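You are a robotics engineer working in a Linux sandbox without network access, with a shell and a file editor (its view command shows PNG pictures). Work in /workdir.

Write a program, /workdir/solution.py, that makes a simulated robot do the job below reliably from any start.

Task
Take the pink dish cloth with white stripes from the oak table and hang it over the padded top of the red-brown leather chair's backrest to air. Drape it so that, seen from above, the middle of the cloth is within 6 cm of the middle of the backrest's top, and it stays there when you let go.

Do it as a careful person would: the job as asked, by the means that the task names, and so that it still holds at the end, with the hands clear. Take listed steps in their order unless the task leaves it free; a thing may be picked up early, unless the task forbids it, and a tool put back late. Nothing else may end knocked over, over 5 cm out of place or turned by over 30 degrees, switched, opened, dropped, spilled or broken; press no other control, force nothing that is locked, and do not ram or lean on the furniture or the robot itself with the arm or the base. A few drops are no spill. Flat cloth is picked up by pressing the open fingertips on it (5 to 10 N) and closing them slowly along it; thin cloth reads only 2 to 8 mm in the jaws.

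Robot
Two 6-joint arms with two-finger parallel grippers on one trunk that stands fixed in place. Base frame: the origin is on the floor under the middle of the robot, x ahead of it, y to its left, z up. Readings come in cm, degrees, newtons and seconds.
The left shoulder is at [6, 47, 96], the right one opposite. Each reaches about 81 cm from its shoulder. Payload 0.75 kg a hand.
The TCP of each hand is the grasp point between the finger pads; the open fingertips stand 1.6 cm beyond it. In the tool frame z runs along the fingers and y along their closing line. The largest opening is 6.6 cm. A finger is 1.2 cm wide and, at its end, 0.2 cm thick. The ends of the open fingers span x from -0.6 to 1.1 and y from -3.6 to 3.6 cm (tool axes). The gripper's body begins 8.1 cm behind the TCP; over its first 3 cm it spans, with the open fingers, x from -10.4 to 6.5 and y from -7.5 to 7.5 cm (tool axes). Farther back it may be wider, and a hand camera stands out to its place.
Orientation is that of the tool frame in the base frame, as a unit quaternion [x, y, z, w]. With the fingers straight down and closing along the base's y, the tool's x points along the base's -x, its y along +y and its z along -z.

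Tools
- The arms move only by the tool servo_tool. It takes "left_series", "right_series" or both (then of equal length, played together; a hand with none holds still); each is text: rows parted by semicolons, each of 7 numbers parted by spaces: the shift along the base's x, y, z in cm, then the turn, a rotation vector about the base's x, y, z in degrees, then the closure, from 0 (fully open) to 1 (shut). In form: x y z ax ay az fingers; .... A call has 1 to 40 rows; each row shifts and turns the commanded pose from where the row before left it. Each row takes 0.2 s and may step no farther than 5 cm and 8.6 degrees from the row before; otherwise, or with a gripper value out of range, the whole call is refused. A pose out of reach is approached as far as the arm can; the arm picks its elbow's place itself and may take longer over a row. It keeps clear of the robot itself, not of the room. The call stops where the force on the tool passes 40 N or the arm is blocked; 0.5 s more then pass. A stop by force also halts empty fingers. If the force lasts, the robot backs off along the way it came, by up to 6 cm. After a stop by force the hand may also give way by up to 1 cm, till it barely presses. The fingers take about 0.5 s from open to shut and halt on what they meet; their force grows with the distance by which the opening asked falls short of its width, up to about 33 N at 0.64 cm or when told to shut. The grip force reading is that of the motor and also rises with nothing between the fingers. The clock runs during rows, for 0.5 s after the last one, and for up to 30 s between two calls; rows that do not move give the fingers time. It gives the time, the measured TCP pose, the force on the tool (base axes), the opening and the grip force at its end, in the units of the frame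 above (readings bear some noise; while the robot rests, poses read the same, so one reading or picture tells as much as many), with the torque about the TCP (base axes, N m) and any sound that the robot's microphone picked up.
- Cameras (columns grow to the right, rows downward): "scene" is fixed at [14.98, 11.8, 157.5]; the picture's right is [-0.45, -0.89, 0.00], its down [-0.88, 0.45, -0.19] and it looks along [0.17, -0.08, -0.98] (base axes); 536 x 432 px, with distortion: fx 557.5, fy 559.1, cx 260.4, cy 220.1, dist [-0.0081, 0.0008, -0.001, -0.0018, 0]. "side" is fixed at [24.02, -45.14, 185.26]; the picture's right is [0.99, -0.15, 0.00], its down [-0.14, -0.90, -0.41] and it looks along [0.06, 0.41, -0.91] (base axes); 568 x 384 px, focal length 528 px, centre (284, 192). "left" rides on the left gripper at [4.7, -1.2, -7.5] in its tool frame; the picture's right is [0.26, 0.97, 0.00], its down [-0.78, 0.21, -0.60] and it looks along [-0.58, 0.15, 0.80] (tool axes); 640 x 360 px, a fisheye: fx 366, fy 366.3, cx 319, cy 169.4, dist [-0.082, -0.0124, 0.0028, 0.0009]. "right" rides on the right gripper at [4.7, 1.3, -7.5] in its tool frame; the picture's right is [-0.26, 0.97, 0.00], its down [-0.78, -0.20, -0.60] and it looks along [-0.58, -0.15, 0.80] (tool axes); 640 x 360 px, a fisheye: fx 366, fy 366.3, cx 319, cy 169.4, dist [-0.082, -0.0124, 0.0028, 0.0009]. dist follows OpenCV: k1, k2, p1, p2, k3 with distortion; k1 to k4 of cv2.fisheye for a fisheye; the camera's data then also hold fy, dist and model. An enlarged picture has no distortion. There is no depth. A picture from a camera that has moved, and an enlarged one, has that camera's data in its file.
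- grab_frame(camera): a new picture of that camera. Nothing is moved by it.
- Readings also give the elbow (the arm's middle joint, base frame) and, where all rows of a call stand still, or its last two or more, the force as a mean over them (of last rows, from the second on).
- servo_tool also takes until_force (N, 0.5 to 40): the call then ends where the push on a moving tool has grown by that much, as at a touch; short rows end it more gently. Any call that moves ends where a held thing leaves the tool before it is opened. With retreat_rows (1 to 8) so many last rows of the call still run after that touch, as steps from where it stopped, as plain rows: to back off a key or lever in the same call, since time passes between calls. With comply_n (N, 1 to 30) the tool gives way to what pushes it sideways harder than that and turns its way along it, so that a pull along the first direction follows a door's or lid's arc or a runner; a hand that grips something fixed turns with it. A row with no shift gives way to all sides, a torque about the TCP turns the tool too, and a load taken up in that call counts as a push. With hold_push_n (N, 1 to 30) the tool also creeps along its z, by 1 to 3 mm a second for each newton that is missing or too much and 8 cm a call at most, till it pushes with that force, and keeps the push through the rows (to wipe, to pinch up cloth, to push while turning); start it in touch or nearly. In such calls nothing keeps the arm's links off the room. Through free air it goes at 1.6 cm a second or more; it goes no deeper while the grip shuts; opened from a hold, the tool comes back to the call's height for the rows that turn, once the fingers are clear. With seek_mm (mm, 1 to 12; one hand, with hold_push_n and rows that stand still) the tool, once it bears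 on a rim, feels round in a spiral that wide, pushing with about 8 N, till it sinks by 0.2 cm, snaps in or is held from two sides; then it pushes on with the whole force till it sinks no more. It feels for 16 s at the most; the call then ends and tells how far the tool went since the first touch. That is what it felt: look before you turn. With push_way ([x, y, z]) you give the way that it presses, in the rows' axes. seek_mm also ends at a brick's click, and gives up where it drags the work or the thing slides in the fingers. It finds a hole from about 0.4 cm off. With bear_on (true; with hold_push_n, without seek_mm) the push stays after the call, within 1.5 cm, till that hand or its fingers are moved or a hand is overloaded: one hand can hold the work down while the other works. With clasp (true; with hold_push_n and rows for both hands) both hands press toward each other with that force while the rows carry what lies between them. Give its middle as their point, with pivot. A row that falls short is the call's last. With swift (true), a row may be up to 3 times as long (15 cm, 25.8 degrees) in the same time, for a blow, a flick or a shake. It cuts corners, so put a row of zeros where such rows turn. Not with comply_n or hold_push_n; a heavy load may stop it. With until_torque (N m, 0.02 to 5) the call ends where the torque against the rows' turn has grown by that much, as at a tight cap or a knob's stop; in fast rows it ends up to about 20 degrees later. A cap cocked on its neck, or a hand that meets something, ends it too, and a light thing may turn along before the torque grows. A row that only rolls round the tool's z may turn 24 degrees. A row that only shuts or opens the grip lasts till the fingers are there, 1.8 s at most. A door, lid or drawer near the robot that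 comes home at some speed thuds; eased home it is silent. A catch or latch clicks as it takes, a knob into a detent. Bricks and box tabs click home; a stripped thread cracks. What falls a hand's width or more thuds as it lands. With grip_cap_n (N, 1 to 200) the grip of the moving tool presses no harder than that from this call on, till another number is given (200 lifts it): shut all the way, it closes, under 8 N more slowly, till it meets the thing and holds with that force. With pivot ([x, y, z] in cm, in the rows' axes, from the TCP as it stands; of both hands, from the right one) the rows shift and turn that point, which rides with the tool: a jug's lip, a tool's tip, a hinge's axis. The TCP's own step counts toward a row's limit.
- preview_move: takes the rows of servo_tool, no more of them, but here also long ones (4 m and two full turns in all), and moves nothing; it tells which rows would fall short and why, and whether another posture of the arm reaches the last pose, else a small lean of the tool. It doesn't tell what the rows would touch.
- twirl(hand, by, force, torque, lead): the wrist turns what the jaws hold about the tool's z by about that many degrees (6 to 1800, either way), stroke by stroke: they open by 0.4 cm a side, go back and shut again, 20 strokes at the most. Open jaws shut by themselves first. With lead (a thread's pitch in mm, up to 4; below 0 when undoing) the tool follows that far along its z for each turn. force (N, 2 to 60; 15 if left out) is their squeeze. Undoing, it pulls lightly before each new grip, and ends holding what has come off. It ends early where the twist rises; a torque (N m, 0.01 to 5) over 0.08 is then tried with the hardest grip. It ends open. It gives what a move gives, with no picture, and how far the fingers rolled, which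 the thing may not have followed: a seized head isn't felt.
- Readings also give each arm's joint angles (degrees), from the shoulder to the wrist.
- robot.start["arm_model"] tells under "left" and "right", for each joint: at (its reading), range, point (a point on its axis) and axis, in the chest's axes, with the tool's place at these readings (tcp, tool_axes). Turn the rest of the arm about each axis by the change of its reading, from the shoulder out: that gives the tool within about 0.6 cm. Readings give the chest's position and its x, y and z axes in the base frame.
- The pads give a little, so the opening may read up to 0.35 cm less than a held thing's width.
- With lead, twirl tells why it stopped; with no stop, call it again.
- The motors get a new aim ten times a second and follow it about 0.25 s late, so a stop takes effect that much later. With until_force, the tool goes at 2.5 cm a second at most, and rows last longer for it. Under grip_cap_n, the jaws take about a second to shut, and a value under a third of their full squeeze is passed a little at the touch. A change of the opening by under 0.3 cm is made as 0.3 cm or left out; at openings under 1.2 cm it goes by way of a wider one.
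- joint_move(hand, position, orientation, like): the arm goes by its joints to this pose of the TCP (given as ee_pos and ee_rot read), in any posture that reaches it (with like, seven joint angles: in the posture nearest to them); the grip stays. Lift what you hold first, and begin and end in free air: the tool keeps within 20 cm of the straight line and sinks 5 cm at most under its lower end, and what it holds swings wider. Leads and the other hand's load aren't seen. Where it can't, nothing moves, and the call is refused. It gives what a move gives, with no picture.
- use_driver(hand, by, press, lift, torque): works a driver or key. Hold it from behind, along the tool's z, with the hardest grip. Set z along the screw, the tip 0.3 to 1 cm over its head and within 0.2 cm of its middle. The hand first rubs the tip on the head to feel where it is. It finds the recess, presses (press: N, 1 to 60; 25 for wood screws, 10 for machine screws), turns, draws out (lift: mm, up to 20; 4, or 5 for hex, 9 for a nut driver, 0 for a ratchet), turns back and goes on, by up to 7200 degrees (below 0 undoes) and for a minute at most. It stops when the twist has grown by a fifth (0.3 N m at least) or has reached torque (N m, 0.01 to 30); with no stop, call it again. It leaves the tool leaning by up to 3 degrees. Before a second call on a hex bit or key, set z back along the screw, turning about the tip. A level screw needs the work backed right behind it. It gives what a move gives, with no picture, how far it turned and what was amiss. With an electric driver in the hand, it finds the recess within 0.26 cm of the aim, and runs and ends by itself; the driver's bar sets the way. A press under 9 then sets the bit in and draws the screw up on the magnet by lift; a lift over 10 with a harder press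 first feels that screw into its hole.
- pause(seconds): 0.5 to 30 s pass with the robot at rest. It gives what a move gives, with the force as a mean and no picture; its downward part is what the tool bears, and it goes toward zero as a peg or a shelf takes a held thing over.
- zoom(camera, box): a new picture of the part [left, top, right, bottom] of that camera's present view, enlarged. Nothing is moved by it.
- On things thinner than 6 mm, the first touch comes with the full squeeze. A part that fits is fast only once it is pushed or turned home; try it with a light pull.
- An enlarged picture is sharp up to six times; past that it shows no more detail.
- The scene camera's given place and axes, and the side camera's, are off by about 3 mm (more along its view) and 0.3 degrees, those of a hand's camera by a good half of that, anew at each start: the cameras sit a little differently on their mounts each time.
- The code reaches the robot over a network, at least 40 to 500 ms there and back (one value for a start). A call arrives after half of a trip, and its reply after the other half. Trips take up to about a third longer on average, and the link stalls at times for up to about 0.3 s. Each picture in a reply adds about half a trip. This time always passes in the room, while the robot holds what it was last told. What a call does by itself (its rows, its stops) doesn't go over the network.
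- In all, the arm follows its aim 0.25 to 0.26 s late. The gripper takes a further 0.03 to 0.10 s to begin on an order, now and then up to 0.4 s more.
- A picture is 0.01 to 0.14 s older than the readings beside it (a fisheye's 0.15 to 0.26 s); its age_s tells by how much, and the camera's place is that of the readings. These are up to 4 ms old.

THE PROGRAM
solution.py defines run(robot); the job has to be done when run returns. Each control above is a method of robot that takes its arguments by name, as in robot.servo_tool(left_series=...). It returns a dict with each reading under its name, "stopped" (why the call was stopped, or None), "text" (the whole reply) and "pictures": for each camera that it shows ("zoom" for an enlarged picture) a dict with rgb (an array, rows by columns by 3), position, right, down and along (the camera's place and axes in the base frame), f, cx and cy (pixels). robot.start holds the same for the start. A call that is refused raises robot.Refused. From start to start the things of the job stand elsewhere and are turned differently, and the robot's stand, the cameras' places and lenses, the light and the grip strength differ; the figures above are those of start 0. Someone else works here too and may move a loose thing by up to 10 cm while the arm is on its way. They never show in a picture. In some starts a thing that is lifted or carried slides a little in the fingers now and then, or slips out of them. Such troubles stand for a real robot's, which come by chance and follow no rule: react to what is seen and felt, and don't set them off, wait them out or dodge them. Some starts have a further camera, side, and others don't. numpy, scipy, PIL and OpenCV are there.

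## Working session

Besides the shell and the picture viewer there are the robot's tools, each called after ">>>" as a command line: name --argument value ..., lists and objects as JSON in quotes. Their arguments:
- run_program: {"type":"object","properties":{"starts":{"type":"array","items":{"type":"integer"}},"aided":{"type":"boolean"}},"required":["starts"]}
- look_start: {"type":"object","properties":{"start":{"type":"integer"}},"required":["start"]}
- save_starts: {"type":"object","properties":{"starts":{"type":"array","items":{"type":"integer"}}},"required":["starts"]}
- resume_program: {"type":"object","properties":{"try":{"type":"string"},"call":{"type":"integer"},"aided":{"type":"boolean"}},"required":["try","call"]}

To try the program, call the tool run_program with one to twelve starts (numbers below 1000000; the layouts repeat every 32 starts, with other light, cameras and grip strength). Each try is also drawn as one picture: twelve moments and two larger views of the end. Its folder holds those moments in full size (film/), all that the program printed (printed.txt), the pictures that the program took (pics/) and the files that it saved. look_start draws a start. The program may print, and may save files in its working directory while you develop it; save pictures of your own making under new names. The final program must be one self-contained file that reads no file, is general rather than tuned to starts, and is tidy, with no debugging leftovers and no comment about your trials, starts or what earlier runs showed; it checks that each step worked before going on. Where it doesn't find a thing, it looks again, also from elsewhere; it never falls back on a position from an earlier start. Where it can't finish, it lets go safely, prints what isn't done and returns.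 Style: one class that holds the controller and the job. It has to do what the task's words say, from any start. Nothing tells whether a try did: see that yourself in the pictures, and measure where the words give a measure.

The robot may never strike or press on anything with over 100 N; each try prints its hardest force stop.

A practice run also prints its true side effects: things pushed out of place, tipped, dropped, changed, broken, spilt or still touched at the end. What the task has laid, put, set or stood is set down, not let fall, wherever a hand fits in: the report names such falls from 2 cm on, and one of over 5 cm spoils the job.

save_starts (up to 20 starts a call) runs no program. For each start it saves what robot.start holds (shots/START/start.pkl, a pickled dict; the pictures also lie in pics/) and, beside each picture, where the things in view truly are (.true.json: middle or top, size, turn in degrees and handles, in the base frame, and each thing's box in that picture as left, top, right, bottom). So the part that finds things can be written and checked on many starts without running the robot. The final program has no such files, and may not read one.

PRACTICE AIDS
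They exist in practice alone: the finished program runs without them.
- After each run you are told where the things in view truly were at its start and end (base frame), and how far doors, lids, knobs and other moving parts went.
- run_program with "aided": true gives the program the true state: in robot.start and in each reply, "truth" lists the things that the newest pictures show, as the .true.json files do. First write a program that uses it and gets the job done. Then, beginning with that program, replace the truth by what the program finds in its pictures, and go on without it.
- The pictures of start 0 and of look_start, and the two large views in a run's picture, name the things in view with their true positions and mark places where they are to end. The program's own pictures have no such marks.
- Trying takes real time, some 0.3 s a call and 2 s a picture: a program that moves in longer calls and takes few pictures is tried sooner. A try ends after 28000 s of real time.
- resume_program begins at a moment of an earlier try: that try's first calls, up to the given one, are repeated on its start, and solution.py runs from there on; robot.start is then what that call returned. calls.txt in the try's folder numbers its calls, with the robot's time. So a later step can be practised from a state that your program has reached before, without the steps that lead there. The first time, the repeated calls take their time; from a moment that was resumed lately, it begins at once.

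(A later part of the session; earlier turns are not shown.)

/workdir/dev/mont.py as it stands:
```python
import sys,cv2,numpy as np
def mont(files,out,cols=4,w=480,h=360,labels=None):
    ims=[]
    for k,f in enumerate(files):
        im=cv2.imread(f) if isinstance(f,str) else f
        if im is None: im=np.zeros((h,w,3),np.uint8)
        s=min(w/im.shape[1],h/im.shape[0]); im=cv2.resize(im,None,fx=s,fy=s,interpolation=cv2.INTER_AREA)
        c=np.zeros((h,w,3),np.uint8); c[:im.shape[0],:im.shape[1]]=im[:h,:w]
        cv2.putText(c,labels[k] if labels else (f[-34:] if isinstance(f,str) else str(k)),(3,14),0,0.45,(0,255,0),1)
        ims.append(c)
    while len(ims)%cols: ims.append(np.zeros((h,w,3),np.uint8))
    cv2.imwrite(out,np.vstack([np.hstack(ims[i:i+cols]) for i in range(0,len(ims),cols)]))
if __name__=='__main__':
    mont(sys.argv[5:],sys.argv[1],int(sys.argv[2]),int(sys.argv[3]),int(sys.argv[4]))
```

View /workdir/dev/m.png

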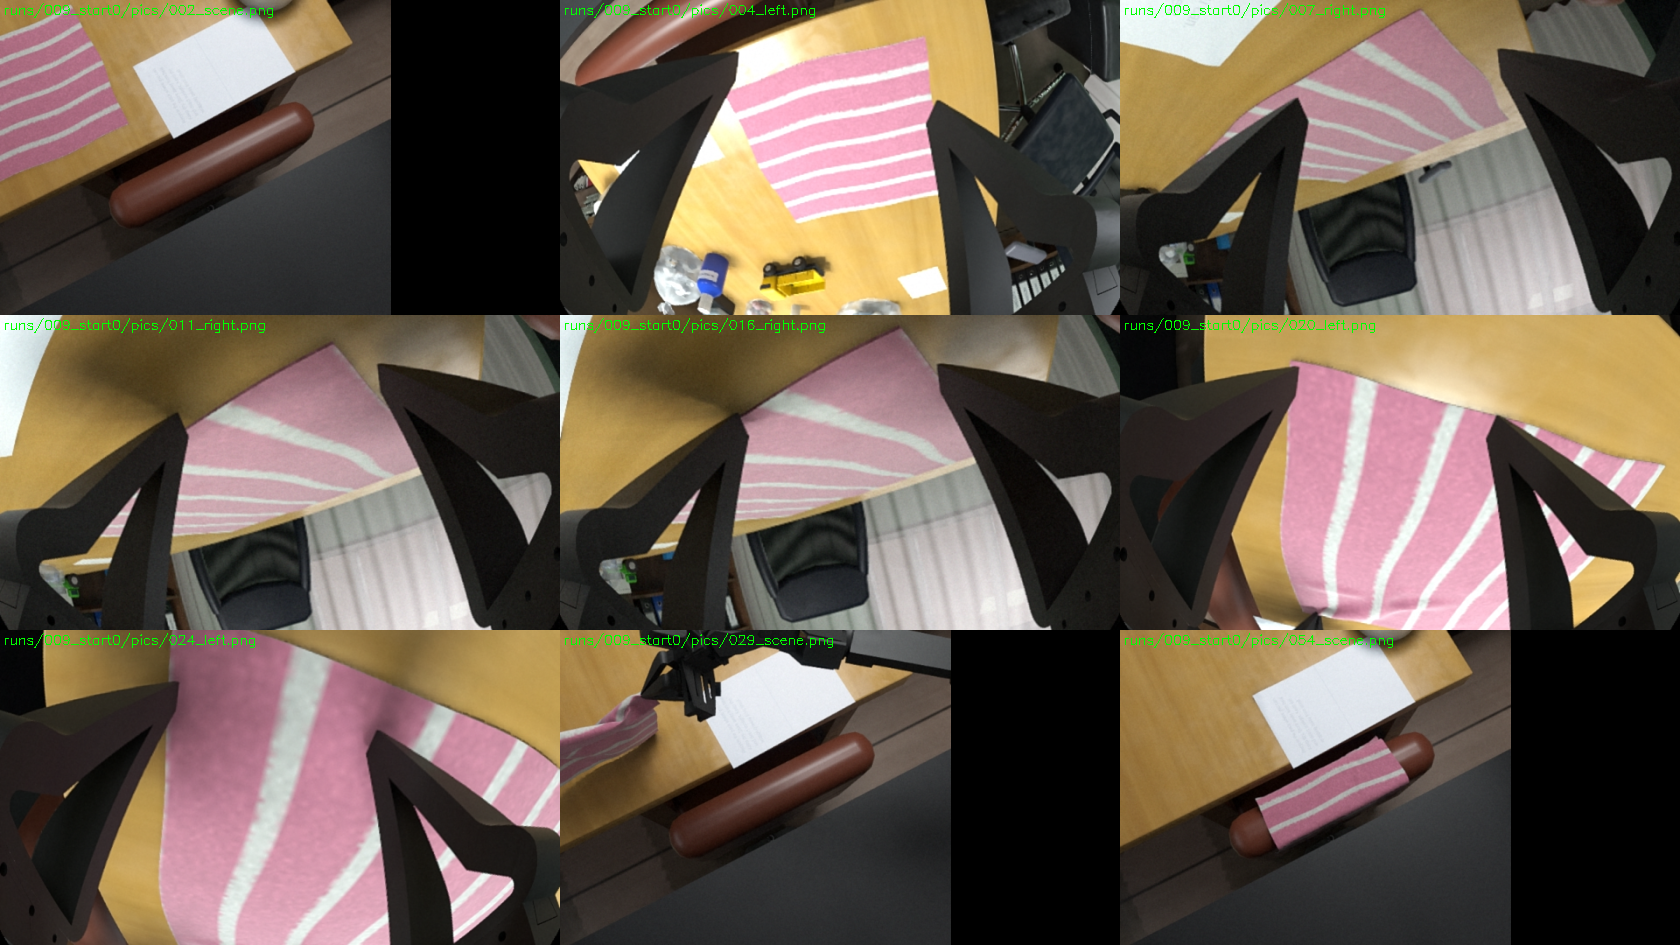

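```bash
cd /workdir && cat dev/e7.py; cat runs/010_start8/printed.txt | head -60; cut -c1-200 runs/010_start8/log.txt | sed -n 10,70p; cut -c1-250 runs/009_start2/log.txt
```

```text
def exp(self):
    cloth=self.survey()
    for hand in HANDS:
        tip,att,_=self.corner_grip(hand,hand,cloth['corners'][hand]+[1,-SIDE[hand]],cloth['inward'])
        y=att.apply([0,1,0]); ax=np.cross(y,UP)
        self.move({hand:(tip+15*UP,att)},{hand:(tip+5*UP,att)}); self.picture(hand)
        for r in (0,-8,8,-5,5,-2.5,2.5,0):
            A=Rotation.from_rotvec(ax*r,degrees=True)*att
            self.move({hand:(tip+4*UP,A)},{hand:(tip+1.2*UP,A)},step=1.5); z0=self.tip(hand)[2]
            self.press(hand,*[0.]*6)
            print('X',hand[0],r,'roll %.2f z %.2f from %.1f Fz %.0f T %.2f'%(np.degrees(np.arcsin(self.pose(hand)[1].apply([0,1,0])[2])),self.tip(hand)[2],z0,self.state[hand+'_mean force'][2],np.dot(self.state[hand+'_torque'],ax)))
        self.picture(hand)
        for n in (10,14):
            self.set_fingers([hand],*[0.]*6,hold_push_n=n,push_way=[0,0,-1])
            print('X',hand[0],'N',n,'roll %.2f z %.2f Fz %.0f T %.2f'%(np.degrees(np.arcsin(self.pose(hand)[1].apply([0,1,0])[2])),self.tip(hand)[2],self.state[hand+'_mean force'][2],np.dot(self.state[hand+'_torque'],ax)))
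        self.picture(hand)
        self.park()
ClothHanger.run=exp
X l 0 roll -1.54 z 76.49 from 78.3 Fz 6 T -0.41
X l -8 roll -7.79 z 76.58 from 77.1 Fz 9 T 0.01
X l 8 roll 8.19 z 76.60 from 77.0 Fz 11 T -0.46
X l -5 roll -5.43 z 76.44 from 76.6 Fz 10 T 0.03
X l 5 roll 5.60 z 76.41 from 77.0 Fz 11 T -0.63
X l -2.5 roll -3.00 z 76.29 from 76.6 Fz 9 T 0.08
X l 2.5 roll 2.68 z 76.26 from 77.1 Fz 10 T -0.89
X l 0 roll 0.00 z 76.10 from 76.6 Fz 9 T 0.10
X l N 10 roll 0.00 z 76.09 Fz 14 T -0.01
X l N 14 roll 0.16 z 76.08 Fz 18 T -0.23
X r 0 roll 0.95 z 76.81 from 77.2 Fz 9 T 0.28
X r -8 roll -8.04 z 77.21 from 77.2 Fz 11 T 0.32
X r 8 roll 6.83 z 77.15 from 77.2 Fz 6 T -0.27
X r -5 roll -3.65 z 77.00 from 77.0 Fz 11 T 0.26
X r 5 roll 4.35 z 76.94 from 77.0 Fz 11 T -0.10
X r -2.5 roll -1.91 z 76.92 from 77.0 Fz 11 T 0.32
X r 2.5 roll 2.01 z 76.78 from 76.8 Fz 11 T 0.01
X r 0 roll 0.65 z 76.82 from 76.8 Fz 11 T 0.27
X r N 10 roll 0.71 z 76.80 Fz 13 T 0.38
X r N 14 roll 0.75 z 76.80 Fz 12 T 0.49
     t8 n12 l aim[47.7 36.  81. ] tip[47.6 35.9 82.1] [-90.0, -0.0, -2.0] F[ 5. -2.  6.] g6.60  
     pic left [56.9, 21.9, 76.1] [[72.8, 37.4, 76.1], [42.5, 37.7, 76.1], [41.7, 7.3, 76.1], [71.9, 7.1, 76.1]]
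     t9 n3 l aim[47.7 36.  77.2] tip[47.7 35.9 78.3] [-90.0, -0.0, -2.0] F[ 5. -1.  6.] g6.60  
     t11 n6 l aim[47.6 36.  76.5] tip[47.6 36.  76.5] [-90.0, -0.0, -2.0] F[ 4. -2.  6.] g6.60 PUSH 
X l 0 roll -1.54 z 76.49 from 78.3 Fz 6 T -0.41
     t13 n5 l aim[47.7 36.  77.2] tip[47.4 36.1 77.1] [-91.0, 0.0, -8.0] F[-6. -0.  4.] g6.60  
     t14 n6 l aim[47.7 36.  76.6] tip[47.7 36.  76.6] [-91.0, -0.0, -8.0] F[-9.  2. 11.] g6.55 PUSH 
X l -8 roll -7.79 z 76.58 from 77.1 Fz 9 T 0.01
     t16 n5 l aim[47.7 36.  77.2] tip[47.9 36.1 77. ] [-91.0, 0.0, 8.0] F[ 5. -2.  5.] g6.60  
     t18 n6 l aim[48.  36.  76.6] tip[48.  36.  76.6] [-91.0, -0.0, 8.0] F[ 2.  0. 12.] g6.60 PUSH 
X l 8 roll 8.19 z 76.60 from 77.0 Fz 11 T -0.46
     t20 n5 l aim[47.7 36.  77.2] tip[47.1 36.1 76.6] [-90.0, 0.0, -6.0] F[-9.  2.  4.] g6.60  
     t21 n6 l aim[47.4 36.1 76.4] tip[47.4 36.1 76.4] [-90.0, 0.0, -5.0] F[-13.   2.  10.] g6.55 PUSH 
X l -5 roll -5.43 z 76.44 from 76.6 Fz 10 T 0.03
     t23 n5 l aim[47.7 36.  77.2] tip[48. 36. 77.] [-91.0, -0.0, 5.0] F[ 4. -1.  5.] g6.60  
     t25 n6 l aim[48.1 36.  76.4] tip[48.1 36.  76.4] [-91.0, -0.0, 6.0] F[ 2.  0. 14.] g6.60 PUSH 
X l 5 roll 5.60 z 76.41 from 77.0 Fz 11 T -0.63
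     t26 n5 l aim[47.7 36.  77.2] tip[47.  36.1 76.6] [-91.0, 1.0, -4.0] F[-8.  2.  5.] g6.60  
     t28 n6 l aim[47.3 36.1 76.3] tip[47.3 36.1 76.3] [-91.0, 0.0, -3.0] F[-7.  1. 10.] g6.55 PUSH 
X l -2.5 roll -3.00 z 76.29 from 76.6 Fz 9 T 0.08
     t30 n5 l aim[47.7 36.  77.2] tip[47.9 36.1 77.1] [-90.0, -0.0, 2.0] F[ 6. -1.  4.] g6.60  
     t31 n6 l aim[47.9 36.  76.3] tip[47.9 36.  76.3] [-91.0, -0.0, 3.0] F[ 1.  0. 15.] g6.60 PUSH 
X l 2.5 roll 2.68 z 76.26 from 77.1 Fz 10 T -0.89
     t33 n5 l aim[47.7 36.  77.2] tip[47.3 36.1 76.6] [-91.0, 0.0, -1.0] F[-5.  0.  5.] g6.60  
     t35 n6 l aim[47.5 36.1 76.1] tip[47.5 36.1 76.1] [-91.0, 0.0, 0.0] F[-8.  2. 11.] g6.60 PUSH 
X l 0 roll 0.00 z 76.10 from 76.6 Fz 9 T 0.10
     pic left [56.6, 22.4, 76.1] [[72.3, 38.0, 76.1], [42.3, 38.0, 76.1], [41.4, 7.7, 76.1], [71.7, 7.6, 76.1]]
     t36 n6 l aim[47.6 36.1 76.1] tip[47.6 36.1 76.1] [-91.0, 0.0, 0.0] F[-10.   4.  13.] g6.60 PUSH 
X l N 10 roll 0.00 z 76.09 Fz 14 T -0.01
     t38 n6 l aim[47.6 36.  76.1] tip[47.6 36.  76.1] [-91.0, 0.0, 0.0] F[-12.   3.  17.] g6.60 PUSH 
X l N 14 roll 0.16 z 76.08 Fz 18 T -0.23
     pic left [56.6, 22.4, 76.1] [[72.3, 38.0, 76.1], [42.3, 38.0, 76.1], [41.4, 7.7, 76.1], [71.7, 7.6, 76.1]]
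     t42 n15 l aim[ 28.  42. 100.] tip[28.3 42.  99.1] [-30.0, 1.0, -0.0] F[12. -4.  3.] g6.60 r aim[ 28. -42. 100.] tip[ 28.  -41.7 100.7] [30.0, -0.0, 1.0] F[6. 2. 5.] g6.60  
     t48 n24 r aim[47.2 13.4 81. ] tip[47.2 13.4 81.2] [72.0, -48.0, 1.0] F[4. 3. 4.] g6.60  
     pic right [56.4, 22.5, 76.1] [[72.0, 38.3, 76.1], [41.7, 38.0, 76.1], [41.5, 7.6, 76.1], [71.7, 7.9, 76.1]]
     t49 n3 r aim[47.2 13.4 77.2] tip[47.  13.3 77.2] [71.0, -48.0, 1.0] F[-5. -6.  6.] g6.60  
     t51 n6 r aim[47.2 13.5 76.8] tip[47.2 13.5 76.8] [71.0, -48.0, 1.0] F[-6. -8.  9.] g6.60 PUSH 
X r 0 roll 0.95 z 76.81 from 77.2 Fz 9 T 0.28
     t52 n5 r aim[47.2 13.4 77.2] tip[47.3 13.4 77.2] [80.0, -48.0, -12.0] F[-2. -4.  8.] g6.60  
     t54 n6 r aim[47.4 13.4 77.2] tip[47.4 13.4 77.2] [80.0, -48.0, -12.0] F[-11. -16.  11.] g6.60 PUSH 
X r -8 roll -8.04 z 77.21 from 77.2 Fz 11 T 0.32
     t56 n5 r aim[47.2 13.4 77.2] tip[47.  13.4 77.2] [64.0, -48.0, 11.0] F[7. 8. 9.] g6.58  
     t57 n6 r aim[47.1 13.5 77.1] tip[47.1 13.5 77.1] [64.0, -48.0, 10.0] F[16. 15.  6.] g6.55 PUSH 
X r 8 roll 6.83 z 77.15 from 77.2 Fz 6 T -0.27
     t58 n4 r aim[47.2 13.4 77.2] tip[47.2 13.3 77. ] [75.0, -47.0, -6.0] F[-5. -6. 10.] g6.60  
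     t60 n6 r aim[47.2 13.3 77. ] tip[47.2 13.3 77. ] [75.0, -47.0, -5.0] F[-11. -11.  10.] g6.60 PUSH 
X r -5 roll -3.65 z 77.00 from 77.0 Fz 11 T 0.26
     t62 n5 r aim[47.2 13.4 77.2] tip[47.  13.3 77. ] [67.0, -48.0, 7.0] F[-15. -17.  12.] g6.60  
     t63 n6 r aim[47.1 13.4 76.9] tip[47.1 13.4 76.9] [67.0, -48.0, 6.0] F[-15. -16.  10.] g6.58 PUSH 
X r 5 roll 4.35 z 76.94 from 77.0 Fz 11 T -0.10
     t65 n5 r aim[47.2 13.4 77.2] tip[47.3 13.2 77. ] [73.0, -48.0, -3.0] F[ 2. -0.  6.] g6.60  
     t67 n6 r aim[47.4 13.3 76.9] tip[47.4 13.3 76.9] [72.0, -48.0, -3.0] F[-11. -13.  12.] g6.60 PUSH 
X r -2.5 roll -1.91 z 76.92 from 77.0 Fz 11 T 0.32
     t68 n5 r aim[47.2 13.4 77.2] tip[46.9 13.3 76.8] [70.0, -47.0, 3.0] F[-15. -17.  10.] g6.60  
     t70 n6 r aim[46.9 13.4 76.8] tip[46.9 13.4 76.8] [70.0, -47.0, 3.0] F[-14. -16.  11.] g6.60 PUSH 
X r 2.5 roll 2.01 z 76.78 from 76.8 Fz 11 T 0.01
     t72 n5 r aim[47.2 13.4 77.2] tip[47.3 13.3 76.8] [71.0, -48.0, 1.0] F[-10. -13.  10.] g6.60  
     t73 n6 r aim[47.3 13.4 76.8] tip[47.3 13.4 76.8] [70.0, -48.0, 1.0] F[-10. -11.  10.] g6.60 PUSH 
X r 0 roll 0.65 z 76.82 from 76.8 Fz 11 T 0.27
     pic right [56.2, 22.3, 76.1] [[71.7, 38.2, 76.1], [41.4, 37.6, 76.1], [41.3, 7.6, 76.1], [71.6, 7.8, 76.1]]
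     t75 n6 r aim[47.5 13.7 76.8] tip[47.5 13.7 76.8] [70.0, -49.0, 1.0] F[-14. -14.  14.] g6.60 PUSH 
>> survey []
     t4 n15 l aim[ 28.  42. 100.] tip[ 28.2  41.9 100. ] [-30.0, 1.0, -1.0] F[11. -5.  5.] g6.60 r aim[ 28. -42. 100.] tip[ 28.6 -41.6 100.5] [30.0, 0.0, 1.0] F[14.  3.  3.] g6.60  
     pic scene [61.9, 31.9, 76.1] [[77.8, 47.4, 76.1], [47.5, 47.7, 76.1], [46.7, 17.3, 76.1], [76.9, 17.0, 76.1]]
   find_backrest = [[31.25, 4.37], [1.0, 0.0]]
   find_cloth = {'middle': [61.29, 31.85], 'area': 840.69, 'flat': True, 'inward': [1.0, -0.03], 'corners': {'left': [47.1, 47.04], 'right': [46.28, 17.25]}, 'room': 5.75}
     t6 n5 l aim[ 37.2  38.4 108. ] tip[ 37.   38.6 108. ] [-29.0, -0.0, -0.0] F[-13.   4. -10.] g6.60  
     pic left [61.9, 31.9, 76.1] [[77.8, 47.4, 76.1], [47.5, 47.7, 76.1], [46.7, 17.3, 76.1], [76.9, 17.0, 76.1]]
   find_cloth = {'middle': [62.25, 32.91], 'area': 855.19, 'flat': True, 'inward': [1.0, -0.03], 'corners': {'left': [47.87, 48.28], 'right': [47.11, 18.34]}, 'room': 5.75}
   survey = {'middle': [62.25, 32.91], 'area': 855.19, 'flat': True, 'inward': [1.0, -0.03], 'corners': {'left': [47.87, 48.28], 'right': [47.11, 18.34]}, 'room': 5.75}
>> draw_closer ['right', {'middle': [62.25, 32.91], 'area': 855.19, 'flat': True, 'inward': [1.0, -0.03], 'corners': {'left': [47.87, 48.28], 'right': [47.11, 18.34]}, 'room': 5.75}]
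>> pinch_corner ['left', 'right', [47.11, 18.34], [1.0, -0.03]]
     t9 n13 l aim[51.6 27.5 82. ] tip[51.8 27.8 82.3] [-91.0, -0.0, -1.0] F[ 4. -1.  6.] g6.60  
     pic left [61.9, 31.9, 76.1] [[77.8, 47.4, 76.1], [47.5, 47.7, 76.1], [46.7, 17.3, 76.1], [76.9, 17.0, 76.1]]
   find_corner = [46.71, 17.69]
     t12 n10 l aim[51.1 19.9 77. ] tip[51.2 20.3 77.2] [-92.0, -1.0, -1.0] F[-0.  1.  5.] g6.60  
     t14 n5 l aim[51.3 20.1 76.1] tip[51.3 20.1 76.1] [-92.0, -1.0, -1.0] F[-3.  2. 10.] g6.58 PUSH 
     pic left [61.9, 31.9, 76.1] [[77.7, 47.4, 76.1], [47.5, 47.6, 76.1], [46.8, 17.2, 76.1], [77.0, 17.1, 76.1]]
   find_corner = [46.91, 17.33]
     t18 n13 l aim[51.4 20.2 76.1] tip[51.4 20.2 76.1] [-91.0, -1.0, -0.0] F[-4.  4. 11.] g0.00 PUSH 
Not done: the pinch caught no cloth
```

```bash
cd /workdir && python3 dev/mont.py dev/m.png 5 340 270 $(for i in $(seq 0 19); do echo shots/$i/pics/000_scene.png; done)
```

```text
(no output)
```

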